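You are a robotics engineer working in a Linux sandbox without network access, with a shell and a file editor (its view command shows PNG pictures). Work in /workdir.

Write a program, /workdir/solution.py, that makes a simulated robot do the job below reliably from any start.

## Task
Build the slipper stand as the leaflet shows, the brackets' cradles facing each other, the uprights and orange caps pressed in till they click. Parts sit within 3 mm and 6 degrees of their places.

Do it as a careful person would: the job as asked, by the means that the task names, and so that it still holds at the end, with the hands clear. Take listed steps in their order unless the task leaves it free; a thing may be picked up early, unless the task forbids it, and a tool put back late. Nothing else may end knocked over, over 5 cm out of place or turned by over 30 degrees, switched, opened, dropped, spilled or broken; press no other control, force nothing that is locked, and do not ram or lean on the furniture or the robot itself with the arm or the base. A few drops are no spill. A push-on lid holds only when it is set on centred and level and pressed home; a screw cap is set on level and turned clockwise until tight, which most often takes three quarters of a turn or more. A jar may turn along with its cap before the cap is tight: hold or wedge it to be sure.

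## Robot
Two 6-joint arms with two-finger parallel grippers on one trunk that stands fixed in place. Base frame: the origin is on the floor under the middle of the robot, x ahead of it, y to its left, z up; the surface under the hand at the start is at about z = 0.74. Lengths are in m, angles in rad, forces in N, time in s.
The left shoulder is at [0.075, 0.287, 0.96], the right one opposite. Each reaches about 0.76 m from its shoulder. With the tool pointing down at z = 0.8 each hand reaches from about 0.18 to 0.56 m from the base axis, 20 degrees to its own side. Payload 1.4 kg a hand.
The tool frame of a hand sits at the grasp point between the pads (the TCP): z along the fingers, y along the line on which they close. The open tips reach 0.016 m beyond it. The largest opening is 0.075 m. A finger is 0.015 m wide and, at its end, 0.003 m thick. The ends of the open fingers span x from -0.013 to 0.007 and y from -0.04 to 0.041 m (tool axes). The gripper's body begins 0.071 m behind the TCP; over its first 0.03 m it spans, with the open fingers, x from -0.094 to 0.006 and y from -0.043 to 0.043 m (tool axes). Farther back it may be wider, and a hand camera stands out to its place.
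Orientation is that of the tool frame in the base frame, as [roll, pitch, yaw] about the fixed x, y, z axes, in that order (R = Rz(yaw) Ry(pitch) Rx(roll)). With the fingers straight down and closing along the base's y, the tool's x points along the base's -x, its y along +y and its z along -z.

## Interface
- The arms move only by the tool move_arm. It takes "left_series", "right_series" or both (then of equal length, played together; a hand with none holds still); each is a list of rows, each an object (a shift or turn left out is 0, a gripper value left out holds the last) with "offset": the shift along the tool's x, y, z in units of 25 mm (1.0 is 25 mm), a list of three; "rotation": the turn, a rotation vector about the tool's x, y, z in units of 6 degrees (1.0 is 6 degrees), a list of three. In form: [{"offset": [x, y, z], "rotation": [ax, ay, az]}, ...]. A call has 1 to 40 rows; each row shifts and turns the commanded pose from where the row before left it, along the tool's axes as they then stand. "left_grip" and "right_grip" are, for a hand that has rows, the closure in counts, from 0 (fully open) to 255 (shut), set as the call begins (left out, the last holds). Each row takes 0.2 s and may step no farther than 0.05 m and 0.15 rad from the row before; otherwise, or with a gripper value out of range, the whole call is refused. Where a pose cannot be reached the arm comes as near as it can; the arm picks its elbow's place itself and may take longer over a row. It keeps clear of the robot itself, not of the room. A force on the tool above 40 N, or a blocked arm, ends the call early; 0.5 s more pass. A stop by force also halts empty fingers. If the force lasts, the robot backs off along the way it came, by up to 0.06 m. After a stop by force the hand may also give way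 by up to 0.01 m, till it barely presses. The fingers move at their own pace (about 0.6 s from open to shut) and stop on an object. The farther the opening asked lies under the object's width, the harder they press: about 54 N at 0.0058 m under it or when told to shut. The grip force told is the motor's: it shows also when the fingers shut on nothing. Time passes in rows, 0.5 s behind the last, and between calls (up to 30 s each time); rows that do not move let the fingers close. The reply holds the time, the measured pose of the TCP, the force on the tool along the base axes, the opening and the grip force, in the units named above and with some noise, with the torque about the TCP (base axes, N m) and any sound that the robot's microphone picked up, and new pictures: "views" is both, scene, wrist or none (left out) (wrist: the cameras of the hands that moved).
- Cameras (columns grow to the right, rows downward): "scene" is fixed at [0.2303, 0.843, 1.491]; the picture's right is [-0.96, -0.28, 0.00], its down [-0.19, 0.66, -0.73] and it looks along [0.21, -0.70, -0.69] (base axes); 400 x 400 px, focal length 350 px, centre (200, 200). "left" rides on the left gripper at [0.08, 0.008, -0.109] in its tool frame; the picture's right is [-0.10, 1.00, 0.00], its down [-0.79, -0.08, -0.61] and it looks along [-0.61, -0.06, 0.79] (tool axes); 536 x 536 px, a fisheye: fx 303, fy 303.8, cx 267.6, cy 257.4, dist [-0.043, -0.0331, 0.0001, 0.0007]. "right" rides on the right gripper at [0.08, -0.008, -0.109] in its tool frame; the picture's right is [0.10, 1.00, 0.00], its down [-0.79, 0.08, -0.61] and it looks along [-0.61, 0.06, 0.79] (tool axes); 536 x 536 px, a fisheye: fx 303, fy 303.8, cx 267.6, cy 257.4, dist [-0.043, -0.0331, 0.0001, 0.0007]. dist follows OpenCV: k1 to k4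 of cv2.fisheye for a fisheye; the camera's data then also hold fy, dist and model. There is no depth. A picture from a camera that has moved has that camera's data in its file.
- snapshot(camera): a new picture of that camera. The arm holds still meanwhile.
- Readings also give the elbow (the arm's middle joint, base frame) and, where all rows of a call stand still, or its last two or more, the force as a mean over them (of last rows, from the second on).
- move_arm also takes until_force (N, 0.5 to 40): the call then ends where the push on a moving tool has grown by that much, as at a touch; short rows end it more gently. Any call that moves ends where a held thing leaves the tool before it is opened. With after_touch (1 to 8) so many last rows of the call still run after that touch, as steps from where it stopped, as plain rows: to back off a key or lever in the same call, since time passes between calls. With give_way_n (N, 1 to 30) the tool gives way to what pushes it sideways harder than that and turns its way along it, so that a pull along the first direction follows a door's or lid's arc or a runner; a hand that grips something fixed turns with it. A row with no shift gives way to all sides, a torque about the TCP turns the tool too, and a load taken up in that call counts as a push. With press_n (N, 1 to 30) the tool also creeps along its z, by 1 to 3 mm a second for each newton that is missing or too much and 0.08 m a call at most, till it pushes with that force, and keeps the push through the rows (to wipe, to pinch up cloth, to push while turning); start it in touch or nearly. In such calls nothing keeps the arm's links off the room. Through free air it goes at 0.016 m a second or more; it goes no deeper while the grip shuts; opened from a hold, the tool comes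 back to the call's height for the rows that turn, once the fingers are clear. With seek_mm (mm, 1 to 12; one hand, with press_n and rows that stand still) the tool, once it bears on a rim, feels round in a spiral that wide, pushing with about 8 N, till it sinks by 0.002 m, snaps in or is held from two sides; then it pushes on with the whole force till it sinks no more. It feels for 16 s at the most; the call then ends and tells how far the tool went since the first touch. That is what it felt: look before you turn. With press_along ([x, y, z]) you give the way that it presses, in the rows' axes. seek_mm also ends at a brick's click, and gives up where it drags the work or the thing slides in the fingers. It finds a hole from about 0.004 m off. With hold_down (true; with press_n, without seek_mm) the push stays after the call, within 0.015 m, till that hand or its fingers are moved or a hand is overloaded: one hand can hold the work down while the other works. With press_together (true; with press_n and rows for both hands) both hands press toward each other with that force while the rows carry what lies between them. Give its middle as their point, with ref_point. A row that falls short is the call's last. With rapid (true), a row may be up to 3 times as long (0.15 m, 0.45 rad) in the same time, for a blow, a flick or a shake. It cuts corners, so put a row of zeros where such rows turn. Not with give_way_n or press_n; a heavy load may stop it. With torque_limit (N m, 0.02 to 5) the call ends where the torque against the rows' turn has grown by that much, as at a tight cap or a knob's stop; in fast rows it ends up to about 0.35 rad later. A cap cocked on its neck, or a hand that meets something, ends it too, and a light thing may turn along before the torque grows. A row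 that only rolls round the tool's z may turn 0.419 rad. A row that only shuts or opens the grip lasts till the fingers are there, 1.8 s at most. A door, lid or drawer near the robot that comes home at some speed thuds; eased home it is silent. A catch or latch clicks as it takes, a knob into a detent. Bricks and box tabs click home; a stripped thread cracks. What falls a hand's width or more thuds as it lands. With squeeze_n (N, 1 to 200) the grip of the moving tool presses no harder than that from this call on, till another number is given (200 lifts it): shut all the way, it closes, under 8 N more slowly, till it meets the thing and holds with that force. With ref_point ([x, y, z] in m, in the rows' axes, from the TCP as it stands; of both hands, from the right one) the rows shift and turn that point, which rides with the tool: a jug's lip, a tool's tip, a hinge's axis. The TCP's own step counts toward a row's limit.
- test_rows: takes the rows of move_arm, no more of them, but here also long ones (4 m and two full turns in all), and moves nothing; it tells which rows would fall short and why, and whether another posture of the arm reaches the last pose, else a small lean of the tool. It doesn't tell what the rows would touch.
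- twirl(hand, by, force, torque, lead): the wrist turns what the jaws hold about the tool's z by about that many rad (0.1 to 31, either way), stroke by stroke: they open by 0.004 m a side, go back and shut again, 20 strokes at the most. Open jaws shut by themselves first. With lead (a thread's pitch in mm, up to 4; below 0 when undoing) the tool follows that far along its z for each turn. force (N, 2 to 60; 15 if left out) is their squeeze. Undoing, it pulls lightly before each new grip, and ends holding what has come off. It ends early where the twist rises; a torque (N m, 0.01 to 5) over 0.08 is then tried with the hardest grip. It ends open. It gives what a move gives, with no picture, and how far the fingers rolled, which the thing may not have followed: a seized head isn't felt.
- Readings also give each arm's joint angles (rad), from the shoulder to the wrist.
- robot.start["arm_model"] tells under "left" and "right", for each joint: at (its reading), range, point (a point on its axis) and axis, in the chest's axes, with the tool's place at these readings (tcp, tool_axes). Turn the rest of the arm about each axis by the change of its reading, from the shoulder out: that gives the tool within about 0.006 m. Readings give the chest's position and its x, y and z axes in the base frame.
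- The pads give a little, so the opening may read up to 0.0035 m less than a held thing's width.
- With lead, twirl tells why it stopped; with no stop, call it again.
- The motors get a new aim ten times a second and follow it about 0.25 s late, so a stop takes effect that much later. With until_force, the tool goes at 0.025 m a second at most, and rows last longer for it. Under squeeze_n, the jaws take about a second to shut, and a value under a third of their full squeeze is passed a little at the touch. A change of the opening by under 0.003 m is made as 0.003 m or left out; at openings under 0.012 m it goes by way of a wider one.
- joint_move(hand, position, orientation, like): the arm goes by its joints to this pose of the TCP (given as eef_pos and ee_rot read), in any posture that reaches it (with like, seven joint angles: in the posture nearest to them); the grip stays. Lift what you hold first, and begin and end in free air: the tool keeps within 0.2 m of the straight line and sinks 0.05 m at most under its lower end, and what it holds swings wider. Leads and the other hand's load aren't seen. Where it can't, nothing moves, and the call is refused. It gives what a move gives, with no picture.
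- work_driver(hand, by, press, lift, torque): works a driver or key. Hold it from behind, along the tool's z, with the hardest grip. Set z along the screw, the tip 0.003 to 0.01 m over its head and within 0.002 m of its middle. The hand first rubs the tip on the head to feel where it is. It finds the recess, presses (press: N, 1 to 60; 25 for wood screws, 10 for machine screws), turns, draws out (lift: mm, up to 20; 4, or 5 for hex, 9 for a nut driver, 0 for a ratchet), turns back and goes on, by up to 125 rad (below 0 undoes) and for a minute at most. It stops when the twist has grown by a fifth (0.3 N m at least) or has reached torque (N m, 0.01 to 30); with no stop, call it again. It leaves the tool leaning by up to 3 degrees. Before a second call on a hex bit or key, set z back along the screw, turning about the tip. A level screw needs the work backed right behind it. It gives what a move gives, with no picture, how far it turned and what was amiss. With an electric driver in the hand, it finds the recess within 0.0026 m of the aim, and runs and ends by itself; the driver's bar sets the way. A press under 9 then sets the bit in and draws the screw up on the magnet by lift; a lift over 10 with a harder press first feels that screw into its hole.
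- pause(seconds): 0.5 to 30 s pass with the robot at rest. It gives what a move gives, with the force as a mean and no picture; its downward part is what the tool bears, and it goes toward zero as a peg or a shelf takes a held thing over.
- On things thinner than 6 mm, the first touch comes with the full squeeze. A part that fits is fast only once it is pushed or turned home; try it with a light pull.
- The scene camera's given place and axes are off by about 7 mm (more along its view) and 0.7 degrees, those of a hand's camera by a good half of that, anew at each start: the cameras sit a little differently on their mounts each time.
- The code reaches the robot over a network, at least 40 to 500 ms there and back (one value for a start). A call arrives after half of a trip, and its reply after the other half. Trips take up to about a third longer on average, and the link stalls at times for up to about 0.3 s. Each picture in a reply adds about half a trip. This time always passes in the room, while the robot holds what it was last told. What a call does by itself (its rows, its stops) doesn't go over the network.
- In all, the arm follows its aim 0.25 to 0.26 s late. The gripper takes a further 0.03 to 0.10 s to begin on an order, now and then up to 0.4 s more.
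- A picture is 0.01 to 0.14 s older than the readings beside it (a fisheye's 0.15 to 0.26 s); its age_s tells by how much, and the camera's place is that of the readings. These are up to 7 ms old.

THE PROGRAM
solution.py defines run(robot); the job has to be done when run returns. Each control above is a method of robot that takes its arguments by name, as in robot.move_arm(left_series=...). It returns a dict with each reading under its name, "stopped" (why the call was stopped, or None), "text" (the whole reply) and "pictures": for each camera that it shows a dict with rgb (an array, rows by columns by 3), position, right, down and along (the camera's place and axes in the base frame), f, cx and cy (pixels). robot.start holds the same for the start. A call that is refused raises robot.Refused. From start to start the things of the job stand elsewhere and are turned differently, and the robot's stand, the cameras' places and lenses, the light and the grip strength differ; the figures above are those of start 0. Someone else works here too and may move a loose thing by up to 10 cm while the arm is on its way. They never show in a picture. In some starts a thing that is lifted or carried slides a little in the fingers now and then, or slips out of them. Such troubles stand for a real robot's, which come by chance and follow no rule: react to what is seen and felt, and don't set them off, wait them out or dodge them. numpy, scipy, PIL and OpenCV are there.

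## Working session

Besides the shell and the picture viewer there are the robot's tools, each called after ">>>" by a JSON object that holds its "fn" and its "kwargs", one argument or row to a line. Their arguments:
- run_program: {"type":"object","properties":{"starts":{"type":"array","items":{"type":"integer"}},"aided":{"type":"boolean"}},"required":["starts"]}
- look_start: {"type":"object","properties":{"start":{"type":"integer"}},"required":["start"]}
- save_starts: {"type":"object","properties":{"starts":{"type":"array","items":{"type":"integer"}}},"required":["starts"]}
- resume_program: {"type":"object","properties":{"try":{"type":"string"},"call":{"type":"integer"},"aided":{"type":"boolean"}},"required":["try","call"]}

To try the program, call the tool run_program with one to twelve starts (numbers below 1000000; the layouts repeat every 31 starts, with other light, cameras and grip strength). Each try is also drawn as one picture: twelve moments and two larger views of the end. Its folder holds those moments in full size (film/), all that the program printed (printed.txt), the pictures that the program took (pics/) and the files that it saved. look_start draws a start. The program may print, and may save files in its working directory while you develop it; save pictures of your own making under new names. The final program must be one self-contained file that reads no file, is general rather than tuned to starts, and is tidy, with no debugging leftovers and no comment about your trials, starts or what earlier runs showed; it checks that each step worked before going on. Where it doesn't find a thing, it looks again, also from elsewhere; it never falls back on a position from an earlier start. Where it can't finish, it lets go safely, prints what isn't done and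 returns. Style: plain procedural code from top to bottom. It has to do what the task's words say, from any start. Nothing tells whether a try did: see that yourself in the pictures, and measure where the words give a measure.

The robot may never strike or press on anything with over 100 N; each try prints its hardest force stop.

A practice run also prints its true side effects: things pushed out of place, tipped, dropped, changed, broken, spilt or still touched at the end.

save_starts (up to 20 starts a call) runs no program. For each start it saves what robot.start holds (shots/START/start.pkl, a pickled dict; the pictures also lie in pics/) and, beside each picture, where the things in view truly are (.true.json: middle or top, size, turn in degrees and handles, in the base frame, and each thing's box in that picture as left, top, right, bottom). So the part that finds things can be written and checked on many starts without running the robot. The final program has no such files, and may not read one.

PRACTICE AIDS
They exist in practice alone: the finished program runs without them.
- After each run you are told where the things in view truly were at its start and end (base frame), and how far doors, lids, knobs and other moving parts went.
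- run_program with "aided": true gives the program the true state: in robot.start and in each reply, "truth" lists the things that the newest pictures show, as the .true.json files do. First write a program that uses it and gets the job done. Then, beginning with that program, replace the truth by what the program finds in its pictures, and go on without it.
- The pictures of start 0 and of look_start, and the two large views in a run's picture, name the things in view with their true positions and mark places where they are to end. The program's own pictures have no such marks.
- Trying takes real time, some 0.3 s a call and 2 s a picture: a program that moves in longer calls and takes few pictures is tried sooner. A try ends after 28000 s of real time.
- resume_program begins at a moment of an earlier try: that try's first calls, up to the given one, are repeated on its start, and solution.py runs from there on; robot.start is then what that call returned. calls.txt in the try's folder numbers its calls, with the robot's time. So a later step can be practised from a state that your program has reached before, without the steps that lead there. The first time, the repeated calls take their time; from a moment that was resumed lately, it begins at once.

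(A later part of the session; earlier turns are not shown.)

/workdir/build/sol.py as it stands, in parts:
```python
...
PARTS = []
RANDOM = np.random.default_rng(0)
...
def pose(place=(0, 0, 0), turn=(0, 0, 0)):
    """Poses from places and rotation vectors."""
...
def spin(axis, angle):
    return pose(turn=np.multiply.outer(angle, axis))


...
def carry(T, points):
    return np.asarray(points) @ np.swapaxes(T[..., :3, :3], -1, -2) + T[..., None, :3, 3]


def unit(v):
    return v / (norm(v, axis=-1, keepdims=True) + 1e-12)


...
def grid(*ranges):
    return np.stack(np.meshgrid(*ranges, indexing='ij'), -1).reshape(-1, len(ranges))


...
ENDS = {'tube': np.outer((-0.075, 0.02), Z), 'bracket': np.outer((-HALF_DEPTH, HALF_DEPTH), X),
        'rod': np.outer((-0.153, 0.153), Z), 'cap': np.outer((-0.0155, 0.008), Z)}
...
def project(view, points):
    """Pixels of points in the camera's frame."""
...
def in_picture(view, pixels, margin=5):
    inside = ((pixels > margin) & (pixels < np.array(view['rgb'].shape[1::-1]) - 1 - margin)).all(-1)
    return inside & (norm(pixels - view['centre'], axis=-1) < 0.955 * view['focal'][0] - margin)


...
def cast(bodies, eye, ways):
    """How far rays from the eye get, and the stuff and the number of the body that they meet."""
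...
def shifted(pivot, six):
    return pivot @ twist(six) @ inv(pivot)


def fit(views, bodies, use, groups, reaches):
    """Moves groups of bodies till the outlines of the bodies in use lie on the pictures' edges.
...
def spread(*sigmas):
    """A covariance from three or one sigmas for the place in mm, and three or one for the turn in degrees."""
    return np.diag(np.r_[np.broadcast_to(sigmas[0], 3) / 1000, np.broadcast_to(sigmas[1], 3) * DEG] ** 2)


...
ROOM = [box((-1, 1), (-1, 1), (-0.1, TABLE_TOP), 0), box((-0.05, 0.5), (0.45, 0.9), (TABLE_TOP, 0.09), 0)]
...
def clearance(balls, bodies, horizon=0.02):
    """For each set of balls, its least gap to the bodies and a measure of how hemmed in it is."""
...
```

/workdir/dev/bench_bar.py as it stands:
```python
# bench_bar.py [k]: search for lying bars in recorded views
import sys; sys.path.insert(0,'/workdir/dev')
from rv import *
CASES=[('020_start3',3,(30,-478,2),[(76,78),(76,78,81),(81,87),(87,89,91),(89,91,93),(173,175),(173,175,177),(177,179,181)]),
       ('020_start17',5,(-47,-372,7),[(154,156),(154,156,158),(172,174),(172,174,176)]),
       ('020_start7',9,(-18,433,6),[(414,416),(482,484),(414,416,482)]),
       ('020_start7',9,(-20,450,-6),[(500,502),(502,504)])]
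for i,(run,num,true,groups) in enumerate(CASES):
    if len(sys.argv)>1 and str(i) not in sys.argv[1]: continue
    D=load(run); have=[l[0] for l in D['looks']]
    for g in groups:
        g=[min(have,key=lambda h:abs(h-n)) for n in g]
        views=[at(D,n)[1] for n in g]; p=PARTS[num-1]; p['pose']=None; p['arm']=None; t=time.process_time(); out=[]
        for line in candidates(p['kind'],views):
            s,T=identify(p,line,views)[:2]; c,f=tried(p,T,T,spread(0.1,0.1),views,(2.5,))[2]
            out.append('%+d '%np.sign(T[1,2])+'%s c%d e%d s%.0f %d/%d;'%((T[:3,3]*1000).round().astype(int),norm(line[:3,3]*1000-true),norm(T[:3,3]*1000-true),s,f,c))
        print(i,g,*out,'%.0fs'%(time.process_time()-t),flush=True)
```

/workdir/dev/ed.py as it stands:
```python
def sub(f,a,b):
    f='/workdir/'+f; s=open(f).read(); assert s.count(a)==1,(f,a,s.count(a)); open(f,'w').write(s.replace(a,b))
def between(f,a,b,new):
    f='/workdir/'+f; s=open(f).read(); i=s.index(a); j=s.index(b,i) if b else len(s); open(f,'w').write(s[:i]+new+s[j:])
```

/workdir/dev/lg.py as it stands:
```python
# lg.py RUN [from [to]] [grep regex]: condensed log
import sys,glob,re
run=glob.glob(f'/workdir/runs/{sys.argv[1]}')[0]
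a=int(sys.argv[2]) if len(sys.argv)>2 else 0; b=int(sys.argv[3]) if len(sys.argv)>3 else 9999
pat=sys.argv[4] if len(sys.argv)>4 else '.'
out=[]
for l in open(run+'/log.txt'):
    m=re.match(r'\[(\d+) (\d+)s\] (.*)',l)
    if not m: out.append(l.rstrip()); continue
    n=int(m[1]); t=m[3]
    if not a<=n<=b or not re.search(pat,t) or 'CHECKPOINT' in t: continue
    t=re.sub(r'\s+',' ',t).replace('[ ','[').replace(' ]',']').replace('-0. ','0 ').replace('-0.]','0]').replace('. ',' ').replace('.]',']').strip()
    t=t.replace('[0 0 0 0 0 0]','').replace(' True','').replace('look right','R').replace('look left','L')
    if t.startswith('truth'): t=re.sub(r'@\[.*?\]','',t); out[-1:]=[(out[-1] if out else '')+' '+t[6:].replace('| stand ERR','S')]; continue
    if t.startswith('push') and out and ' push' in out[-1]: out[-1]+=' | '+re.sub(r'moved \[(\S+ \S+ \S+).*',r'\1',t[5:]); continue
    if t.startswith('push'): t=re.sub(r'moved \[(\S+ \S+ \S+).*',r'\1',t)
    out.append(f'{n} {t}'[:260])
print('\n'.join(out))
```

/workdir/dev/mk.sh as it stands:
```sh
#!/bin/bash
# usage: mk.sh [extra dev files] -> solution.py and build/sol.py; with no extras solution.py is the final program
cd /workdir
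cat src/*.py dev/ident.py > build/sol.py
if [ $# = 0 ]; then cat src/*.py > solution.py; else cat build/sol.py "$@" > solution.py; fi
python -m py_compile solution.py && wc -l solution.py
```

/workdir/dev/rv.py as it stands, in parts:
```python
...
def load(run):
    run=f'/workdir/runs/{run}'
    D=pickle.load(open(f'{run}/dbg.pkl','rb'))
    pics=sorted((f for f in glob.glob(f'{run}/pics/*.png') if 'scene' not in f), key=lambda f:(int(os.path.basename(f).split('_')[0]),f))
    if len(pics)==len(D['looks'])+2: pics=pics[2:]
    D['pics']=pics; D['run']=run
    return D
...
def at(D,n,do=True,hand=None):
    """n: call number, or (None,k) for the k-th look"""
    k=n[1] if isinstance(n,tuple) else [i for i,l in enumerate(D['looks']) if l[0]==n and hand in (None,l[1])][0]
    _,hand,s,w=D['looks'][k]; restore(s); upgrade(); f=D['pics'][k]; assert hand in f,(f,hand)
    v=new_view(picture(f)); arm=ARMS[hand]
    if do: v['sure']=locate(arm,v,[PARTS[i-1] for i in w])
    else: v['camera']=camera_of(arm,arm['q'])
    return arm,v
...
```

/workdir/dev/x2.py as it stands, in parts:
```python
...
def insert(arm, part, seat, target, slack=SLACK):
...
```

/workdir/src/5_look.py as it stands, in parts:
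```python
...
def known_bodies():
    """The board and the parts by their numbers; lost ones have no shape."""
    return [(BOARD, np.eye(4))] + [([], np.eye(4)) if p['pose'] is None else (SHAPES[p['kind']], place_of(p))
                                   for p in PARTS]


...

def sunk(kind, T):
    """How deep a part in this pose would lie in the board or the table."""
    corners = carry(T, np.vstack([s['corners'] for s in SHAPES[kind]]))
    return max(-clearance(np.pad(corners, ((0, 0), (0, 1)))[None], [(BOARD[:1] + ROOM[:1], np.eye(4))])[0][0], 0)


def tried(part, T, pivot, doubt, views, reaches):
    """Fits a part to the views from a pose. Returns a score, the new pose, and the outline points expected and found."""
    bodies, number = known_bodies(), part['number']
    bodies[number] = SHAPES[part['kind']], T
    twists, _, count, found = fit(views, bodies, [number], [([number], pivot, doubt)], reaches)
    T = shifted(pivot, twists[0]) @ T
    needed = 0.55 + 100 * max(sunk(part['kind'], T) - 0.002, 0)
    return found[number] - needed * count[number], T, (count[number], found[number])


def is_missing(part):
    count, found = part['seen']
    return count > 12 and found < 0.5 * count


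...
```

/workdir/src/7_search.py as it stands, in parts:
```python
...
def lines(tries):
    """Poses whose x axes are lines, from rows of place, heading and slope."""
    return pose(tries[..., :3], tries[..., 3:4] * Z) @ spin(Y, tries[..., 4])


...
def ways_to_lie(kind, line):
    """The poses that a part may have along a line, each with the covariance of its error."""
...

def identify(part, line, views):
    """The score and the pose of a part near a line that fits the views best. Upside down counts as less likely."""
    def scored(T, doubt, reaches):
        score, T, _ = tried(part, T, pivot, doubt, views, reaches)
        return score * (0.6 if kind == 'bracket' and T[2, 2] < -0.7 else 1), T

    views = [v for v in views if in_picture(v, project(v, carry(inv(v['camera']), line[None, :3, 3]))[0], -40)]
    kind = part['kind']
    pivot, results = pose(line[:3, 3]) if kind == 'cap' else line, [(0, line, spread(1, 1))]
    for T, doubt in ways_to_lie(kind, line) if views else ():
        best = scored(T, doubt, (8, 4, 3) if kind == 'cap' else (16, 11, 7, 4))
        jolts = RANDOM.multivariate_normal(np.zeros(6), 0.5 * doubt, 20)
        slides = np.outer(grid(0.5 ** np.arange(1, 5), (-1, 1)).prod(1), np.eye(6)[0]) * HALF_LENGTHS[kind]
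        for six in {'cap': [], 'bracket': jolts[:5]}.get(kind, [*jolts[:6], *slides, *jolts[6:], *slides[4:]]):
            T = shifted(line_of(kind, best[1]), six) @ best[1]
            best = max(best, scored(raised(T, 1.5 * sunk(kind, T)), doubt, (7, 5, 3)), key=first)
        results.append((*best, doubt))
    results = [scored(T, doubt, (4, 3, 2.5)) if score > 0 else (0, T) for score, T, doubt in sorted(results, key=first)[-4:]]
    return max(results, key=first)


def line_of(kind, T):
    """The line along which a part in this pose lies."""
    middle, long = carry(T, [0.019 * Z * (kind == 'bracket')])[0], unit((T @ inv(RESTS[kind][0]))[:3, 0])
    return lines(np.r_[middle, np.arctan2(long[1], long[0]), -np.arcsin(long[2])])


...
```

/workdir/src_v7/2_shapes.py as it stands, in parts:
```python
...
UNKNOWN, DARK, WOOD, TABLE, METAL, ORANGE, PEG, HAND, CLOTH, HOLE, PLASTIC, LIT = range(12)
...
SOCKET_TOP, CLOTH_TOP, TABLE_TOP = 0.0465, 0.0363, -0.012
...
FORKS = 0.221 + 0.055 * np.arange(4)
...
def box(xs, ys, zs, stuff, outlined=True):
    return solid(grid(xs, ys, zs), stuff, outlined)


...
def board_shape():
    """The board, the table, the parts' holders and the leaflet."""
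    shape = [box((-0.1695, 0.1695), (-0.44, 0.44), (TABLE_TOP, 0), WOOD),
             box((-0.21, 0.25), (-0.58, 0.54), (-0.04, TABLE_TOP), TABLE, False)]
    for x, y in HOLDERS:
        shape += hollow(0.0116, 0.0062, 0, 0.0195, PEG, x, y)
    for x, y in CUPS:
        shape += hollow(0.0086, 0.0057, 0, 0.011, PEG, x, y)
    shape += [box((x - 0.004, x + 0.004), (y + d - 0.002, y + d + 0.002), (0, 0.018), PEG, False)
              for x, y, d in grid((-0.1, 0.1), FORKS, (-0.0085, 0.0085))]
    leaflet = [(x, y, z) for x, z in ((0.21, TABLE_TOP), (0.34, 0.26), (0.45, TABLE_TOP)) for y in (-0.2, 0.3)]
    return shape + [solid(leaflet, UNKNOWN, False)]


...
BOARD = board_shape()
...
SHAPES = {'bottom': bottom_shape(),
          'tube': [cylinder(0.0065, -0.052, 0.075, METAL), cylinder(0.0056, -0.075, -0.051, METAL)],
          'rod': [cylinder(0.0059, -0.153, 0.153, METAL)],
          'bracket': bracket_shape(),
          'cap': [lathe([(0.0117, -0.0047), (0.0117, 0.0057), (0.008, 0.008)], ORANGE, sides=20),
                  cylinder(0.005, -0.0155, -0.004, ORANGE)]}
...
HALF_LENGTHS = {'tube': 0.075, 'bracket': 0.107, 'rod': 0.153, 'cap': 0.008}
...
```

```bash
cd /workdir && cat > /tmp/e.py <<'E'
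import sys; sys.path.insert(0,'/workdir/dev')
from ed import *
f='src/5_look.py'
between(f,"def sunk(","def is_missing(",'''def tried(part, T, pivot, doubt, views, reaches):
    """Fits a part to the views from a pose. Returns a score, the new pose, and the outline points expected and found."""
    bodies, number = known_bodies(), part['number']
    bodies[number] = SHAPES[part['kind']], T
    twists, _, count, found = fit(views, bodies, [number], [([number], pivot, doubt)], reaches)
    T = shifted(pivot, twists[0]) @ T
    corners = carry(T, np.vstack([s['corners'] for s in SHAPES[part['kind']]]))
    sunk = -clearance(np.pad(corners, ((0, 0), (0, 1)))[None], [(BOARD[:1] + ROOM[:1], np.eye(4))])[0][0]
    return found[number] - (0.55 + 100 * max(sunk - 0.002, 0)) * count[number], T, (count[number], found[number])


''')
f='src/2_shapes.py'
sub(f,'''    leaflet = [''','''    shape += [box((x - 0.004, x + 0.004), (y - 0.007, y + 0.007), (0, 0.01), PEG, False) for x, y in grid((-0.1, 0.1), FORKS)]
    leaflet = [''')
f='src/7_search.py'
between(f,"def identify(","def line_of(",'''def let_down(kind, T):
    """The pose of a tube or a rod that is moved down or up till it rests on what is below it."""
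    line, along, slopes = line_of(kind, T), np.linspace(-1, 1, 61) * HALF_LENGTHS[kind], np.linspace(-0.5, 0.5, 501)
    eye = line[:3, 3] + 5 * Z
    ways = unit(carry(line, np.outer(along, X)) - eye)
    floor = np.maximum(eye[2] + cast(known_bodies(), eye, ways)[0] * ways[:, 2], TABLE_TOP)
    heights = (floor + np.outer(slopes, along)).max(1) + 0.0062
    lowest = heights.argmin()
    return lines(np.r_[line[:2, 3], heights[lowest], np.arctan2(line[1, 0], line[0, 0]), slopes[lowest]]) @ inv(line) @ T


def resting_fit(part, T, views):
    """The score and the pose of a tube or a rod that rests near this pose and fits the views best."""
    kind, best, doubt = part['kind'], (-np.inf, T), spread((6, 4, 0.5), (5, 0.3, 2))
    jolts = RANDOM.multivariate_normal(np.zeros(6), doubt, 16)
    slides = np.outer(grid(0.5 ** np.arange(1, 5), (-1, 1)).prod(1), np.eye(6)[0]) * HALF_LENGTHS[kind]
    for six in [np.zeros(6), *jolts[:5], *slides, *jolts[5:], *slides, np.zeros(6)]:
        T = let_down(kind, shifted(line_of(kind, best[1]), six) @ best[1])
        best = max(best, tried(part, T, line_of(kind, T), doubt, views, (7, 5, 3))[:2], key=first)
    return best


def identify(part, line, views):
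    """The score and the pose of a part near a line that fits the views best. It is less likely that a bracket
    is upside down, or that a tube or a rod lies on something unknown."""
    def scored(T, doubt, reaches):
        score, T, _ = tried(part, T, pivot, doubt, views, reaches)
        return score * (0.6 if lying or kind == 'bracket' and T[2, 2] < -0.7 else 1), T

    views = [v for v in views if in_picture(v, project(v, carry(inv(v['camera']), line[None, :3, 3]))[0], -40)]
    kind = part['kind']
    lying = kind in ('tube', 'rod') and abs(line[2, 0]) < 0.5
    pivot, results, resting = pose(line[:3, 3]) if kind == 'cap' else line, [(0, line, spread(1, 1))], []
    for T, doubt in ways_to_lie(kind, line) if views else ():
        best = scored(T, doubt, (8, 4, 3) if kind == 'cap' else (16, 11, 7, 4))
        for six in RANDOM.multivariate_normal(np.zeros(6), 0.5 * doubt, 0 if kind == 'cap' else 5):
            best = max(best, scored(shifted(pivot, six) @ best[1], doubt, (5, 3)), key=first)
        results.append((*best, doubt))
        resting += [resting_fit(part, T, views)] if lying else []
    if resting and kind == 'tube':
        resting.append(resting_fit(part, max(resting, key=first)[1] @ spin(X, np.pi), views))
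    results = [scored(T, doubt, (4, 3, 2.5)) if score > 0 else (0, T) for score, T, doubt in sorted(results, key=first)[-4:]]
    return max(results + resting, key=first)


''')
E
python /tmp/e.py; dev/mk.sh dev/dbg.py dev/log.py dev/y1.py; (timeout 400 python dev/bench_bar.py 0 > /tmp/b0.txt 2>&1 &); timeout 400 python dev/bench_bar.py 12; sleep 45; cat /tmp/b0.txt
```

```text
2027 solution.py
1 [154, 156] +1 [ -41 -373    5] c4 e6 s12 93/121; +1 [ -40 -374    6] c7 e6 s32 99/122; 5s
1 [154, 156, 158] +1 [ -42 -373   21] c3 e14 s24 135/208; 4s
1 [172, 174] +1 [ -47 -373    6] c15 e1 s34 96/117; -1 [-104 -439    8] c88 e88 s0 0/46; 5s
1 [172, 174, 176] +1 [ -48 -372    9] c16 e2 s29 147/180; +1 [-115 -434   -3] c91 e92 s4 61/73; +1 [-115 -435   -4] c91 e92 s1 55/67; -1 [ -24 -434   -4] c84 e66 s0 41/46; 13s
2 [414, 416] +1 [-17 434   6] c71 e1 s92 220/234; +1 [-18 434   6] c15 e1 s93 223/237; 2s
2 [482, 484] +1 [-18 434   6] c66 e1 s106 250/262; -1 [-18 434   6] c94 e1 s105 248/262; +1 [-18 434   6] c29 e1 s107 251/264; +1 [-18 434   6] c107 e1 s107 249/263; 3s
2 [414, 416, 482] +1 [-17 434   6] c66 e1 s149 362/387; -1 [  0 221  16] c218 e212 s50 163/197; +1 [  2 330  16] c102 e104 s26 241/389; +1 [  0 221  16] c218 e212 s50 160/195; 5s
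0 [76, 78] +1 [-138 -156   14] c365 e362 s0 6/47; +1 [-143 -193   31] c324 e334 s0 10/60; -1 [-140 -175   20] c348 e348 s0 6/57; +1 [  28 -474    0] c7 e4 s0 43/114; 8s
0 [76, 78, 81] +1 [-146 -150   13] c366 e372 s0 14/52; -1 [  29 -479    2] c7 e1 s4 97/170; +1 [-133 -177   34] c332 e344 s0 8/56; -1 [-135 -176   19] c339 e344 s0 5/57; 11s
0 [81, 87] -1 [  38 -529   -6] c16 e51 s9 39/56; -1 [  30 -480    2] c10 e1 s8 48/72; -1 [-143 -221   14] c314 e310 s0 9/69; +1 [  40 -535   -6] c26 e57 s8 39/55; 8s
0 [87, 89, 91] -1 [  25 -511    0] c14 e33 s5 15/17; -1 [-141 -209   10] c321 e319 s0 12/231; -1 [   4 -484   13] c41 e28 s3 8/9; +1 [-218 -466   -6] c313 e248 s0 1/6; 12s
0 [89, 91, 93] +1 [  28 -513    0] c19 e34 s7 21/27; +1 [-150 -191   15] c338 e338 s0 12/250; -1 [  32 -471    2] c19 e7 s7 27/40; +1 [  60 -443    6] c36 e45 s1 15/26; 11s
0 [173, 175] +1 [  33 -514   -6] c25 e37 s11 45/65; +1 [  28 -514    0] c25 e36 s13 47/65; +1 [  20 -539   -6] c19 e61 s1 31/53; +1 [  34 -519   -6] c24 e41 s12 47/66; 9s
0 [173, 175, 177] -1 [  30 -512    0] c27 e34 s19 81/113; +1 [  34 -519   -6] c26 e41 s18 74/109; -1 [  31 -480    2] c10 e2 s30 116/157; -1 [   6 -479   31] c39 e37 s0 58/128; 12s
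```

```bash
cd /workdir && cat > /tmp/e.py <<'E'
import sys; sys.path.insert(0,'/workdir/dev')
from ed import *
f='src/7_search.py'
sub(f,'''    floor = np.maximum(eye[2] + cast(known_bodies(), eye, ways)[0] * ways[:, 2], TABLE_TOP)
''','''    bodies = [body for body in known_bodies() if body[0] is not SHAPES['cap']]
    floor = np.maximum(eye[2] + cast(bodies, eye, ways)[0] * ways[:, 2], TABLE_TOP)
''')
E
python /tmp/e.py; dev/mk.sh dev/dbg.py dev/log.py dev/y1.py; cat > /tmp/a.py <<'E'
import sys; sys.path.insert(0,'/workdir/dev')
from rv import *
D=load('020_start30')
for g,true in (((448,452),'59 1 177'),((488,492),'52 -3 185'),((496,498),'52 -3 185')):
    views=[at(D,n)[1] for n in g]; p=PARTS[6]; line=line_of('rod',p['pose']); p['pose']=None; t=time.process_time()
    s,T=identify(p,line,views); print(g,true,'->',(T[:3,3]*1000).round(),(carry(T,ENDS['rod'])*1000).round().tolist(),round(s),'%.0fs'%(time.process_time()-t))
E
(timeout 300 python /tmp/a.py > /tmp/b0.txt 2>&1 &); timeout 400 python dev/bench_bar.py 1; sleep 5; cat /tmp/b0.txt
```

```text
2028 solution.py
1 [154, 156] +1 [ -48 -373    6] c4 e1 s24 94/124; +1 [ -40 -374    6] c7 e6 s31 98/120; 4s
1 [154, 156, 158] +1 [ -48 -373    6] c3 e1 s36 139/191; 3s
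1 [172, 174] +1 [ -47 -373    6] c15 e1 s36 97/118; -1 [-104 -439    8] c88 e88 s0 0/46; 4s
1 [172, 174, 176] +1 [ -47 -373    6] c16 e1 s58 155/177; +1 [-115 -434   -3] c91 e92 s4 61/73; +1 [-115 -435   -4] c91 e92 s1 55/67; -1 [ -24 -434   -4] c84 e66 s0 41/46; 11s
(448, 452) 59 1 177 -> [ 58.   8. 185.] [[45.0, 160.0, 193.0], [70.0, -145.0, 177.0]] 49 1s
(488, 492) 52 -3 185 -> [ 52.  -3. 185.] [[50.0, 150.0, 177.0], [54.0, -156.0, 194.0]] 56 1s
(496, 498) 52 -3 185 -> [ 52.  -4. 185.] [[51.0, 149.0, 177.0], [54.0, -156.0, 193.0]] 95 1s
```

```bash
cd /workdir && cat dev/drop.py; cat dev/y1.py | tail -22; (timeout 500 python dev/smoke.py 4 > /tmp/s4.txt 2>&1 &); timeout 500 python dev/smoke.py 14 2>&1 | tail -4 | cut -c1-200; sleep 10; tail -4 /tmp/s4.txt | cut -c1-200
```

```text
DROPS = {(0.2303, 0.843, 1.491): None, (-0.2309, -0.9624, 1.3908): None, (-0.1419, -1.0002, 2.2058): None, (0.0465, -0.7193, 1.1264): ('tube', 2), (0.2568, -0.7606, 1.6157): None, (0.2281, -0.5755, 1.6133): None, (0.1906, -0.2937, 1.8669): ('cap', 2), (0.1043, -0.7269, 1.9447): ('rod', 2), (0.0764, 0.8232, 1.4254): None, (-0.2672, 0.5935, 1.3829): None, (0.0456, 0.8109, 2.0085): None, (0.1714, -0.708, 1.0774): None, (-0.2907, -1.2623, 1.8903): None, (0.3215, -0.6327, 1.7257): None, (-0.2289, 0.9911, 2.1144): None, (-0.1774, -1.2783, 2.013): None, (0.107, 0.2514, 1.8019): None, (-0.0965, -0.6091, 1.9612): ('tube', 4), (-0.0254, 0.9845, 2.2239): None, (0.2068, -0.5166, 1.6476): None, (0.0078, -0.9705, 1.6522): None, (-0.0852, -0.7084, 1.8505): None, (0.0563, -0.5147, 1.7027): None, (-0.0681, 0.792, 1.8079): ('cap', 1), (0.0861, 0.6154, 1.6047): None, (0.095, 0.8469, 1.3835): None, (0.1939, 0.9754, 1.7869): None, (-0.0316, 0.9223, 1.2236): None, (0.2629, -0.682, 1.6612): None, (-0.0154, 0.5806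, 1.6892): None, (-0.135, 0.5604, 1.9166): None}
@wrap('put')
def _put_drop(old, arm, part, seat):
    here = np.array(arm['robot'].start['pictures']['scene']['position'])
    plan = DROPS[min(DROPS, key=lambda k: norm(here - k))]
    DBG.setdefault('puts', []).append(part['kind'])
    if plan and plan[0] == part['kind'] and DBG['puts'].count(plan[0]) == plan[1]:
        glide(arm, pose((-0.015, 0.01, 0.02)) @ tool_of(arm)); send(arm, [arm['aim']] * 6, 0.04)
        glide(arm, raised(tool_of(arm), 0.1)); send(arm, [arm['aim']] * 4, 0); say('TEST DROP', name(part)); DBG['limit'] += 300
        return is_held(arm)
    return old(arm, part, seat)
LIMITS = dict(tube=700, bracket=600, rod=600, cap=800)
@wrap('fit_all')
def _fit_all(old, kind):
    checkpoint(kind + ('' if kind not in DBG['checks'] else '_again')); DBG['limit'] = (DBG['t'] or 0) + LIMITS[kind]; DBG['kind'] = kind
    return old(kind)
@wrap('get_bearings')
def _get_bearings(old, robot):
    if 'STATE' in globals(): DBG['t'] = robot.start.get('time_s', 0); return restore_state(STATE, robot)
    if 'truth' in robot.start:
        DBG['truth'] = robot.start['truth']
        rod = min((t for t in DBG['truth'] if 'rod' in t['name']), key=lambda t: t['centre'][1])
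        DBG['board'] = np.array(rod['centre']) - (0, 0.221, 0.016)
    old(robot)
@wrap('run')
def _run(old, robot):
    try: old(Proxy(robot))
    except Exception as e: say(traceback.format_exc() if str(e) != 'too long' else 'TOO LONG'); print(traceback.format_exc()[-300:] if str(e) != 'too long' else 'too long at ' + DBG['kind'])
    dump()
_final = run
def run(robot): return _final(robot)
The stand is built.
14 robot 1022s cpu 66 done 14 plans 25
The stand is built.
4 robot 937s cpu 44 done 14 plans 22
```

```bash
cd /workdir && python - <<'E'
import re
s=open('dev/drop.py').read().split('\n')
D=eval(s[0].split('=',1)[1]); keys=list(D)
plan={3:('tube',2),7:('rod',2),17:('tube',4),10:('tube',1),19:('rod',3),20:('bracket',1),21:('rod',1),24:('tube',3)}
for i,k in enumerate(keys): D[k]=plan.get(i)
s[0]='DROPS = '+repr(D); open('dev/drop.py','w').write('\n'.join(s))
E
rm -rf src_v8; cp -r src src_v8; dev/mk.sh dev/dbg.py dev/log.py dev/drop.py dev/y1.py
```

```text
2039 solution.py
```

>>> {"fn": "run_program", "kwargs": {
  "starts": [3,7,17,30,10,19,20,21,24],
  "aided": true
}}

```text
start 3: the program ran to its end; ended at 1393 s after 697 calls; force stops 0; side effects: none; picture: runs/021_start3/film.png
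truly, at the start (base frame, m): side bracket middle [0.505, -0.106, 0.772], turned -90.0 degrees; side bracket middle [0.586, -0.165, 0.77], turned 92.0 degrees; shelf rod middle [0.47, 0.331, 0.768], turned 0.0 degrees; shelf rod middle [0.47, 0.386, 0.768], turned 0.0 degrees; shelf rod middle [0.47, 0.441, 0.768], turned 0.0 degrees; shelf rod middle [0.47, 0.496, 0.768], turned 0.0 degrees; upright tube middle [0.505, -0.235, 0.827], turned -90.0 degrees; upright tube middle [0.505, -0.295, 0.827], turned -90.0 degrees; upright tube middle [0.585, -0.235, 0.827], turned -90.0 degrees; upright tube middle [0.585, -0.295, 0.827], turned -90.0 degrees; corner cap middle [0.452, -0.205, 0.764], turned 76.0 degrees; corner cap middle [0.402, -0.147, 0.764], turned 57.0 degrees; corner cap middle [0.444, -0.31, 0.764], turned 150.0 degrees; corner cap middle [0.354, -0.319, 0.764], turned 76.0 degrees; slipper stand bottom middle [0.5, 0.11, 0.775], turned -90.0 degrees; slipper stand board middle [0.47, 0.11, 0.755], turned -90.0 degrees
truly, at the end (base frame, m): side bracket middle [0.5, 0.259, 0.928], turned -91.0 degrees; side bracket middle [0.498, -0.039, 0.928], turned 89.0 degrees; shelf rod middle [0.436, 0.111, 0.929], turned -91.0 degrees; shelf rod middle [0.562, 0.109, 0.929], turned -90.0 degrees; shelf rod middle [0.52, 0.11, 0.929], turned -90.0 degrees; shelf rod middle [0.478, 0.11, 0.929], turned -90.0 degrees; upright tube middle [0.595, 0.259, 0.853], turned -40.0 degrees; upright tube middle [0.402, -0.039, 0.853], turned -48.0 degrees; upright tube middle [0.592, -0.041, 0.853], turned -71.0 degrees; upright tube middle [0.405, 0.261, 0.853], turned -41.0 degrees; corner cap middle [0.405, 0.261, 0.95], turned 10.0 degrees; corner cap middle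 [0.403, -0.039, 0.95], turned 177.0 degrees; corner cap middle [0.593, -0.041, 0.95], turned 180.0 degrees; corner cap middle [0.595, 0.258, 0.95], turned 114.0 degrees
The stand is built.

start 7: the program ran to its end; ended at 1216 s after 661 calls; force stops 0; side effects: none; picture: runs/021_start7/film.png
truly, at the start (base frame, m): side bracket middle [0.455, -0.206, 0.772], turned -90.0 degrees; side bracket middle [0.521, -0.273, 0.77], turned -93.0 degrees; shelf rod middle [0.42, 0.231, 0.768], turned 0.0 degrees; shelf rod middle [0.42, 0.286, 0.768], turned 0.0 degrees; shelf rod middle [0.42, 0.341, 0.768], turned 0.0 degrees; shelf rod middle [0.42, 0.396, 0.768], turned 0.0 degrees; upright tube middle [0.455, -0.335, 0.827], turned -90.0 degrees; upright tube middle [0.455, -0.395, 0.827], turned -90.0 degrees; upright tube middle [0.535, -0.335, 0.827], turned -90.0 degrees; upright tube middle [0.535, -0.395, 0.827], turned -90.0 degrees; corner cap middle [0.298, -0.301, 0.764], turned 91.0 degrees; corner cap middle [0.411, -0.341, 0.764], turned -3.0 degrees; corner cap middle [0.34, -0.295, 0.764], turned -132.0 degrees; corner cap middle [0.359, -0.412, 0.764], turned -95.0 degrees; slipper stand bottom middle [0.45, 0.01, 0.775], turned -90.0 degrees; slipper stand board middle [0.42, 0.01, 0.755], turned -90.0 degrees
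truly, at the end (base frame, m): side bracket middle [0.451, -0.138, 0.928], turned 90.0 degrees; side bracket middle [0.449, 0.161, 0.928], turned -90.0 degrees; shelf rod middle [0.387, 0.012, 0.929], turned -90.0 degrees; shelf rod middle [0.512, 0.013, 0.929], turned -90.0 degrees; shelf rod middle [0.47, 0.01, 0.929], turned -90.0 degrees; shelf rod middle [0.429, 0.012, 0.929], turned -90.0 degrees; upright tube middle [0.544, 0.162, 0.853], turned -21.0 degrees; upright tube middle [0.546, -0.138, 0.853], turned -76.0 degrees; upright tube middle [0.354, 0.161, 0.853], turned -18.0 degrees; upright tube middle [0.356, -0.139, 0.853], turned 106.0 degrees; corner cap middle [0.544, 0.162, 0.95], turned 141.0 degrees; corner cap middle [0.354, 0.161, 0.95], turned 42.0 degrees; corner cap middle [0.356, -0.14, 0.95], turned -85.0 degrees; corner cap middle [0.546, -0.138, 0.95], turned -28.0 degrees
The stand is built.

start 17: the program ran to its end; ended at 1192 s after 673 calls; force stops 0; side effects: none; picture: runs/021_start17/film.png
truly, at the start (base frame, m): side bracket middle [0.405, -0.205, 0.772], turned -90.0 degrees; side bracket middle [0.495, -0.245, 0.77], turned 89.0 degrees; shelf rod middle [0.37, 0.231, 0.768], turned 0.0 degrees; shelf rod middle [0.37, 0.286, 0.768], turned 0.0 degrees; shelf rod middle [0.37, 0.341, 0.768], turned 0.0 degrees; shelf rod middle [0.37, 0.396, 0.768], turned 0.0 degrees; upright tube middle [0.405, -0.335, 0.827], turned -90.0 degrees; upright tube middle [0.405, -0.395, 0.827], turned -90.0 degrees; upright tube middle [0.485, -0.335, 0.827], turned -90.0 degrees; upright tube middle [0.485, -0.395, 0.827], turned -90.0 degrees; corner cap middle [0.352, -0.32, 0.764], turned 64.0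 degrees; corner cap middle [0.319, -0.405, 0.764], turned 32.0 degrees; corner cap middle [0.285, -0.343, 0.764], turned 169.0 degrees; corner cap middle [0.446, -0.339, 0.764], turned 87.0 degrees; slipper stand bottom middle [0.4, 0.01, 0.775], turned -90.0 degrees; slipper stand board middle [0.37, 0.01, 0.755], turned -90.0 degrees
truly, at the end (base frame, m): side bracket middle [0.398, 0.158, 0.928], turned -91.0 degrees; side bracket middle [0.396, -0.141, 0.928], turned 89.0 degrees; shelf rod middle [0.334, 0.01, 0.929], turned -91.0 degrees; shelf rod middle [0.46, 0.008, 0.929], turned -90.0 degrees; shelf rod middle [0.418, 0.009, 0.929], turned -91.0 degrees; shelf rod middle [0.375, 0.009, 0.929], turned -91.0 degrees; upright tube middle [0.494, 0.157, 0.853], turned -30.0 degrees; upright tube middle [0.491, -0.143, 0.853], turned 102.0 degrees; upright tube middle [0.304, 0.159, 0.853], turned -19.0 degrees; upright tube middle [0.301, -0.141, 0.853], turned 7.0 degrees; corner cap middle [0.303, 0.159, 0.95], turned 86.0 degrees; corner cap middle [0.491, -0.143, 0.95], turned 118.0 degrees; corner cap middle [0.301, -0.14, 0.95], turned -101.0 degrees; corner cap middle [0.493, 0.157, 0.95], turned 155.0 degrees; blue football shirt middle [0.566, 0.55, 0.782], its own corners (two of the hem, then the upper outer ends) [[0.502, 0.558, 0.746], [0.581, 0.574, 0.745], [0.594, 0.477, 0.77], [0.51, 0.601, 0.745]], the middle of its top edge [0.658, 0.49, 0.746], 15% lying open; small laundry basket middle [0.565, 0.545, 0.782], turned -90.0 degrees
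The stand is built.

start 30: the program ran to its end; ended at 1281 s after 635 calls; force stops 0; side effects: none; picture: runs/021_start30/film.png
truly, at the start (base frame, m): side bracket middle [0.505, -0.255, 0.772], turned -90.0 degrees; side bracket middle [0.581, -0.313, 0.77], turned 85.0 degrees; shelf rod middle [0.47, 0.181, 0.768], turned 0.0 degrees; shelf rod middle [0.47, 0.236, 0.768], turned 0.0 degrees; shelf rod middle [0.47, 0.291, 0.768], turned 0.0 degrees; shelf rod middle [0.47, 0.346, 0.768], turned 0.0 degrees; upright tube middle [0.505, -0.385, 0.827], turned -90.0 degrees; upright tube middle [0.505, -0.445, 0.827], turned -90.0 degrees; upright tube middle [0.585, -0.385, 0.827], turned -90.0 degrees; upright tube middle [0.585, -0.445, 0.827], turned -90.0 degrees; corner cap middle [0.358, -0.422, 0.764], turned 47.0 degrees; corner cap middle [0.345, -0.325, 0.768], turned -90.0 degrees; corner cap middle [0.417, -0.335, 0.764], turned 60.0 degrees; corner cap middle [0.44, -0.387, 0.764], turned -112.0 degrees; slipper stand bottom middle [0.5, -0.04, 0.775], turned -90.0 degrees; slipper stand board middle [0.47, -0.04, 0.755], turned -90.0 degrees
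truly, at the end (base frame, m): side bracket middle [0.499, 0.11, 0.928], turned -89.0 degrees; side bracket middle [0.502, -0.189, 0.928], turned 91.0 degrees; shelf rod middle [0.438, -0.04, 0.929], turned -89.0 degrees; shelf rod middle [0.521, -0.039, 0.929], turned -89.0 degrees; shelf rod middle [0.564, -0.038, 0.929], turned -89.0 degrees; shelf rod middle [0.479, -0.039, 0.929], turned -89.0 degrees; upright tube middle [0.593, 0.111, 0.853], turned -39.0 degrees; upright tube middle [0.403, 0.109, 0.853], turned -29.0 degrees; upright tube middle [0.597, -0.189, 0.853], turned -69.0 degrees; upright tube middle [0.407, -0.191, 0.853], turned -60.0 degrees; corner cap middle [0.407, -0.191, 0.95], turned 2.0 degrees; corner cap middle [0.594, 0.111, 0.95], turned -44.0 degrees; corner cap middle [0.597, -0.188, 0.95], turned 78.0 degrees; corner cap middle [0.404, 0.109, 0.95], turned -49.0 degrees
The stand is built.

start 10: the program ran to its end; ended at 1343 s after 717 calls; force stops 0; side effects: none; picture: runs/021_start10/film.png
truly, at the start (base frame, m): side bracket middle [0.455, -0.056, 0.772], turned -90.0 degrees; side bracket middle [0.455, -0.114, 0.772], turned 90.0 degrees; shelf rod middle [0.42, 0.381, 0.768], turned 0.0 degrees; shelf rod middle [0.42, 0.436, 0.768], turned 0.0 degrees; shelf rod middle [0.42, 0.491, 0.768], turned 0.0 degrees; shelf rod middle [0.42, 0.546, 0.768], turned 0.0 degrees; upright tube middle [0.455, -0.185, 0.827], turned -90.0 degrees; upright tube middle [0.455, -0.245, 0.827], turned -90.0 degrees; upright tube middle [0.535, -0.185, 0.827], turned -90.0 degrees; upright tube middle [0.535, -0.245, 0.827], turned -90.0 degrees; corner cap middle [0.415, -0.204, 0.764], turned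 123.0 degrees; corner cap middle [0.337, -0.251, 0.764], turned -30.0 degrees; corner cap middle [0.362, -0.183, 0.764], turned 156.0 degrees; corner cap middle [0.41, -0.257, 0.764], turned -3.0 degrees; stiff brush middle [0.171, -0.798, 0.802], turned 79.0 degrees; slipper stand bottom middle [0.45, 0.16, 0.775], turned -90.0 degrees
truly, at the end (base frame, m): side bracket middle [0.45, 0.312, 0.928], turned -92.0 degrees; side bracket middle [0.44, 0.013, 0.928], turned 88.0 degrees; shelf rod middle [0.382, 0.166, 0.929], turned -92.0 degrees; shelf rod middle [0.508, 0.161, 0.929], turned -92.0 degrees; shelf rod middle [0.466, 0.163, 0.929], turned -92.0 degrees; shelf rod middle [0.424, 0.164, 0.929], turned -92.0 degrees; upright tube middle [0.345, 0.015, 0.853], turned 111.0 degrees; upright tube middle [0.544, 0.309, 0.853], turned -40.0 degrees; upright tube middle [0.535, 0.009, 0.853], turned -66.0 degrees; upright tube middle [0.354, 0.315, 0.853], turned -36.0 degrees; corner cap middle [0.535, 0.01, 0.95], turned 158.0 degrees; corner cap middle [0.355, 0.316, 0.95], turned 25.0 degrees; corner cap middle [0.545, 0.31, 0.95], turned -141.0 degrees; corner cap middle [0.345, 0.016, 0.95], turned 27.0 degrees; slipper stand bottom middle [0.444, 0.162, 0.775], turned -92.0 degrees; slipper stand board middle [0.42, 0.16, 0.755], turned -90.0 degrees
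The stand is built.

start 19: the program ran to its end; ended at 1078 s after 471 calls; force stops 0; side effects: none; picture: runs/021_start19/film.png
truly, at the start (base frame, m): side bracket middle [0.405, -0.156, 0.772], turned -90.0 degrees; side bracket middle [0.405, -0.214, 0.772], turned 90.0 degrees; shelf rod middle [0.37, 0.281, 0.768], turned 0.0 degrees; shelf rod middle [0.37, 0.336, 0.768], turned 0.0 degrees; shelf rod middle [0.37, 0.391, 0.768], turned 0.0 degrees; shelf rod middle [0.37, 0.446, 0.768], turned 0.0 degrees; upright tube middle [0.405, -0.285, 0.827], turned -90.0 degrees; upright tube middle [0.405, -0.345, 0.827], turned -90.0 degrees; upright tube middle [0.485, -0.285, 0.827], turned -90.0 degrees; upright tube middle [0.485, -0.345, 0.827], turned -90.0 degrees; corner cap middle [0.266, -0.224, 0.764], turned -155.0 degrees; corner cap middle [0.349, -0.26, 0.764], turned -37.0 degrees; corner cap middle [0.35, -0.349, 0.764], turned 83.0 degrees; corner cap middle [0.28, -0.328, 0.764], turned -90.0 degrees; slipper stand bottom middle [0.4, 0.06, 0.775], turned -90.0 degrees; slipper stand board middle [0.37, 0.06, 0.755], turned -90.0 degrees
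truly, at the end (base frame, m): side bracket middle [0.4, 0.211, 0.928], turned -90.0 degrees; side bracket middle [0.399, -0.089, 0.928], turned 90.0 degrees; shelf rod middle [0.379, 0.062, 0.929], turned -90.0 degrees; shelf rod middle [0.463, 0.062, 0.929], turned -90.0 degrees; shelf rod middle [0.421, 0.062, 0.929], turned -90.0 degrees; shelf rod middle [0.352, 0.511, 0.746], turned -1.0 degrees; upright tube middle [0.495, 0.21, 0.853], turned -1.0 degrees; upright tube middle [0.305, 0.211, 0.853], turned -10.0 degrees; upright tube middle [0.495, -0.09, 0.853], turned 122.0 degrees; upright tube middle [0.305, -0.089, 0.853], turned -74.0 degrees; corner cap middle [0.266, -0.224, 0.764], turned -155.0 degrees; corner cap middle [0.349, -0.26, 0.764], turned -37.0 degrees; corner cap middle [0.35, -0.349, 0.764], turned 83.0 degrees; corner cap middle [0.28, -0.328, 0.764], turned -89.0 degrees; blue football shirt middle [0.566, 0.6, 0.782], its own corners (two of the hem, then the upper outer ends) [[0.502, 0.607, 0.746], [0.581, 0.624, 0.745], [0.594, 0.526, 0.77], [0.511, 0.651, 0.745]], the middle of its top edge [0.659, 0.54, 0.746], 15% lying open; small laundry basket middle [0.565, 0.595, 0.782], turned -90.0 degrees
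Not done: 1 of the rods are not in their places.
Not done: 4 of the caps are not in their places.

start 20: the program ran to its end; ended at 1114 s after 637 calls; force stops 0; side effects: none; picture: runs/021_start20/film.png
truly, at the start (base frame, m): side bracket middle [0.505, -0.256, 0.772], turned -90.0 degrees; side bracket middle [0.505, -0.314, 0.772], turned 90.0 degrees; shelf rod middle [0.47, 0.181, 0.768], turned 0.0 degrees; shelf rod middle [0.47, 0.236, 0.768], turned 0.0 degrees; shelf rod middle [0.47, 0.291, 0.768], turned 0.0 degrees; shelf rod middle [0.47, 0.346, 0.768], turned 0.0 degrees; upright tube middle [0.505, -0.385, 0.827], turned -90.0 degrees; upright tube middle [0.505, -0.445, 0.827], turned -90.0 degrees; upright tube middle [0.585, -0.385, 0.827], turned -90.0 degrees; upright tube middle [0.585, -0.445, 0.827], turned -90.0 degrees; corner cap middle [0.369, -0.264, 0.764], turned 75.0 degrees; corner cap middle [0.385, -0.362, 0.764], turned -113.0 degrees; corner cap middle [0.444, -0.372, 0.764], turned -110.0 degrees; corner cap middle [0.377, -0.421, 0.764], turned -6.0 degrees; slipper stand bottom middle [0.5, -0.04, 0.775], turned -90.0 degrees; slipper stand board middle [0.47, -0.04, 0.755], turned -90.0 degrees
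truly, at the end (base frame, m): side bracket middle [0.499, 0.108, 0.928], turned -90.0 degrees; side bracket middle [0.5, -0.19, 0.928], turned 90.0 degrees; shelf rod middle [0.437, -0.041, 0.929], turned -90.0 degrees; shelf rod middle [0.52, -0.04, 0.929], turned -90.0 degrees; shelf rod middle [0.563, -0.04, 0.929], turned -90.0 degrees; shelf rod middle [0.478, -0.04, 0.929], turned -90.0 degrees; upright tube middle [0.594, 0.109, 0.853], turned -29.0 degrees; upright tube middle [0.404, 0.109, 0.853], turned -30.0 degrees; upright tube middle [0.594, -0.191, 0.853], turned -70.0 degrees; upright tube middle [0.404, -0.191, 0.853], turned -73.0 degrees; corner cap middle [0.594, 0.109, 0.95], turned 86.0 degrees; corner cap middle [0.595, -0.19, 0.95], turned -129.0 degrees; corner cap middle [0.405, -0.191, 0.95], turned 14.0 degrees
The stand is built.

start 21: the program ran to its end; ended at 1226 s after 647 calls; force stops 0; side effects: none; picture: runs/021_start21/film.png
truly, at the start (base frame, m): side bracket middle [0.455, -0.156, 0.772], turned -90.0 degrees; side bracket middle [0.455, -0.214, 0.772], turned 90.0 degrees; shelf rod middle [0.42, 0.281, 0.768], turned 0.0 degrees; shelf rod middle [0.42, 0.336, 0.768], turned 0.0 degrees; shelf rod middle [0.42, 0.391, 0.768], turned 0.0 degrees; shelf rod middle [0.42, 0.446, 0.768], turned 0.0 degrees; upright tube middle [0.455, -0.285, 0.827], turned -90.0 degrees; upright tube middle [0.455, -0.345, 0.827], turned -90.0 degrees; upright tube middle [0.535, -0.285, 0.827], turned -90.0 degrees; upright tube middle [0.535, -0.345, 0.827], turned -90.0 degrees; corner cap middle [0.387, -0.332, 0.764], turned -88.0 degrees; corner cap middle [0.49, -0.267, 0.764], turned 38.0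 degrees; corner cap middle [0.359, -0.371, 0.764], turned -81.0 degrees; corner cap middle [0.489, -0.319, 0.764], turned 74.0 degrees; slipper stand bottom middle [0.45, 0.06, 0.775], turned -90.0 degrees; slipper stand board middle [0.42, 0.06, 0.755], turned -90.0 degrees
truly, at the end (base frame, m): side bracket middle [0.456, 0.211, 0.928], turned -92.0 degrees; side bracket middle [0.446, -0.088, 0.928], turned 88.0 degrees; shelf rod middle [0.472, 0.062, 0.929], turned -92.0 degrees; shelf rod middle [0.388, 0.062, 0.929], turned -92.0 degrees; shelf rod middle [0.43, 0.063, 0.929], turned -92.0 degrees; shelf rod middle [0.514, 0.06, 0.929], turned -92.0 degrees; upright tube middle [0.551, 0.208, 0.853], turned -41.0 degrees; upright tube middle [0.361, 0.214, 0.853], turned -23.0 degrees; upright tube middle [0.35, -0.085, 0.853], turned -29.0 degrees; upright tube middle [0.54, -0.092, 0.853], turned -71.0 degrees; corner cap middle [0.551, 0.208, 0.95], turned -55.0 degrees; corner cap middle [0.361, 0.215, 0.95], turned 76.0 degrees; corner cap middle [0.541, -0.092, 0.95], turned -21.0 degrees; corner cap middle [0.351, -0.085, 0.95], turned 91.0 degrees
The stand is built.

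start 24: the program ran to its end; ended at 1343 s after 663 calls; force stops 0; side effects: none; picture: runs/021_start24/film.png
truly, at the start (base frame, m): side bracket middle [0.505, -0.106, 0.772], turned -90.0 degrees; side bracket middle [0.505, -0.164, 0.772], turned 90.0 degrees; shelf rod middle [0.47, 0.331, 0.768], turned 0.0 degrees; shelf rod middle [0.47, 0.386, 0.768], turned 0.0 degrees; shelf rod middle [0.47, 0.441, 0.768], turned 0.0 degrees; shelf rod middle [0.47, 0.496, 0.768], turned 0.0 degrees; upright tube middle [0.505, -0.235, 0.827], turned -90.0 degrees; upright tube middle [0.505, -0.295, 0.827], turned -90.0 degrees; upright tube middle [0.585, -0.235, 0.827], turned -90.0 degrees; upright tube middle [0.585, -0.295, 0.827], turned -90.0 degrees; corner cap middle [0.393, -0.226, 0.764], turned 1.0 degrees; corner cap middle [0.445, -0.208, 0.764], turned -154.0 degrees; corner cap middle [0.452, -0.307, 0.764], turned -23.0 degrees; corner cap middle [0.341, -0.196, 0.764], turned -155.0 degrees; slipper stand bottom middle [0.5, 0.11, 0.775], turned -90.0 degrees; slipper stand board middle [0.47, 0.11, 0.755], turned -90.0 degrees
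truly, at the end (base frame, m): side bracket middle [0.5, 0.262, 0.928], turned -90.0 degrees; side bracket middle [0.499, -0.037, 0.928], turned 90.0 degrees; shelf rod middle [0.437, 0.113, 0.929], turned -90.0 degrees; shelf rod middle [0.562, 0.113, 0.929], turned -90.0 degrees; shelf rod middle [0.52, 0.113, 0.929], turned -90.0 degrees; shelf rod middle [0.479, 0.113, 0.929], turned -90.0 degrees; upright tube middle [0.594, 0.262, 0.853], turned -42.0 degrees; upright tube middle [0.404, 0.262, 0.853], turned -36.0 degrees; upright tube middle [0.594, -0.038, 0.853], turned -71.0 degrees; upright tube middle [0.404, -0.038, 0.853], turned -62.0 degrees; corner cap middle [0.405, 0.262, 0.95], turned 60.0 degrees; corner cap middle [0.594, -0.038, 0.95], turned -130.0 degrees; corner cap middle [0.404, -0.037, 0.95], turned 13.0 degrees; corner cap middle [0.595, 0.262, 0.95], turned -75.0 degrees
The stand is built.
```

```bash
cd /workdir; for s in 3 7 17 30 10 19 20 21 24; do echo "== $s"; python dev/lg.py 021_start$s 0 9999 'TEST DROP|LOST|PUT False|PICK False|STOP|stop|SHOVE|PRESS_HOME|SEARCH|SURVEY \w+ False|thud|Trace' | cut -c1-110 | tr '\n' ';' | cut -c1-900; echo; done
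```

```text
== 3
74 TEST DROP tube3;74 LOST tube3;78 SEARCH;241 PICK False w 0.0309;247 PICK False w 0.0309;452 LOST cap12;456 LOST cap13;460 SEARCH;551 PRESS_HOME None;594 LOST cap12;598 SEARCH;666 TEXT move_arm stopped in row 1 (right hand): the arm was blocked (hand on something outside); the commande;688 PRESS_HOME None;

== 7
81 PRESS_HOME None;387 TEST DROP rod8;387 LOST rod8;391 SEARCH;

== 17
145 TEXT move_arm heard: thud;147 TEST DROP tube5;147 LOST tube5;151 SEARCH;591 PRESS_HOME None;

== 30
76 PRESS_HOME None;

== 10
39 TEST DROP tube2;39 LOST tube2;50 SEARCH;193 LOST tube2;198 SEARCH;293 PRESS_HOME None;628 PRESS_HOME None;

== 19
344 TEST DROP rod9;344 LOST rod9;362 SEARCH;366 LOST rod9;403 SEARCH False;469 SEARCH False;

== 20
193 PRESS_HOME None;220 TEST DROP bracket11;220 LOST bracket11;224 SEARCH;

== 21
31 TEXT move_arm stopped in row 9 (left hand): the arm was blocked; the commanded pose is now the measured one;286 TEST DROP rod7;286 LOST rod7;290 SEARCH;432 LOST cap13;436 SEARCH;563 PRESS_HOME None;

== 24
115 TEST DROP tube5;115 LOST tube5;125 SEARCH;163 LOST tube5;178 SEARCH;274 PICK False w 0.031;279 PICK False w 0.031;619 PRESS_HOME None;
```

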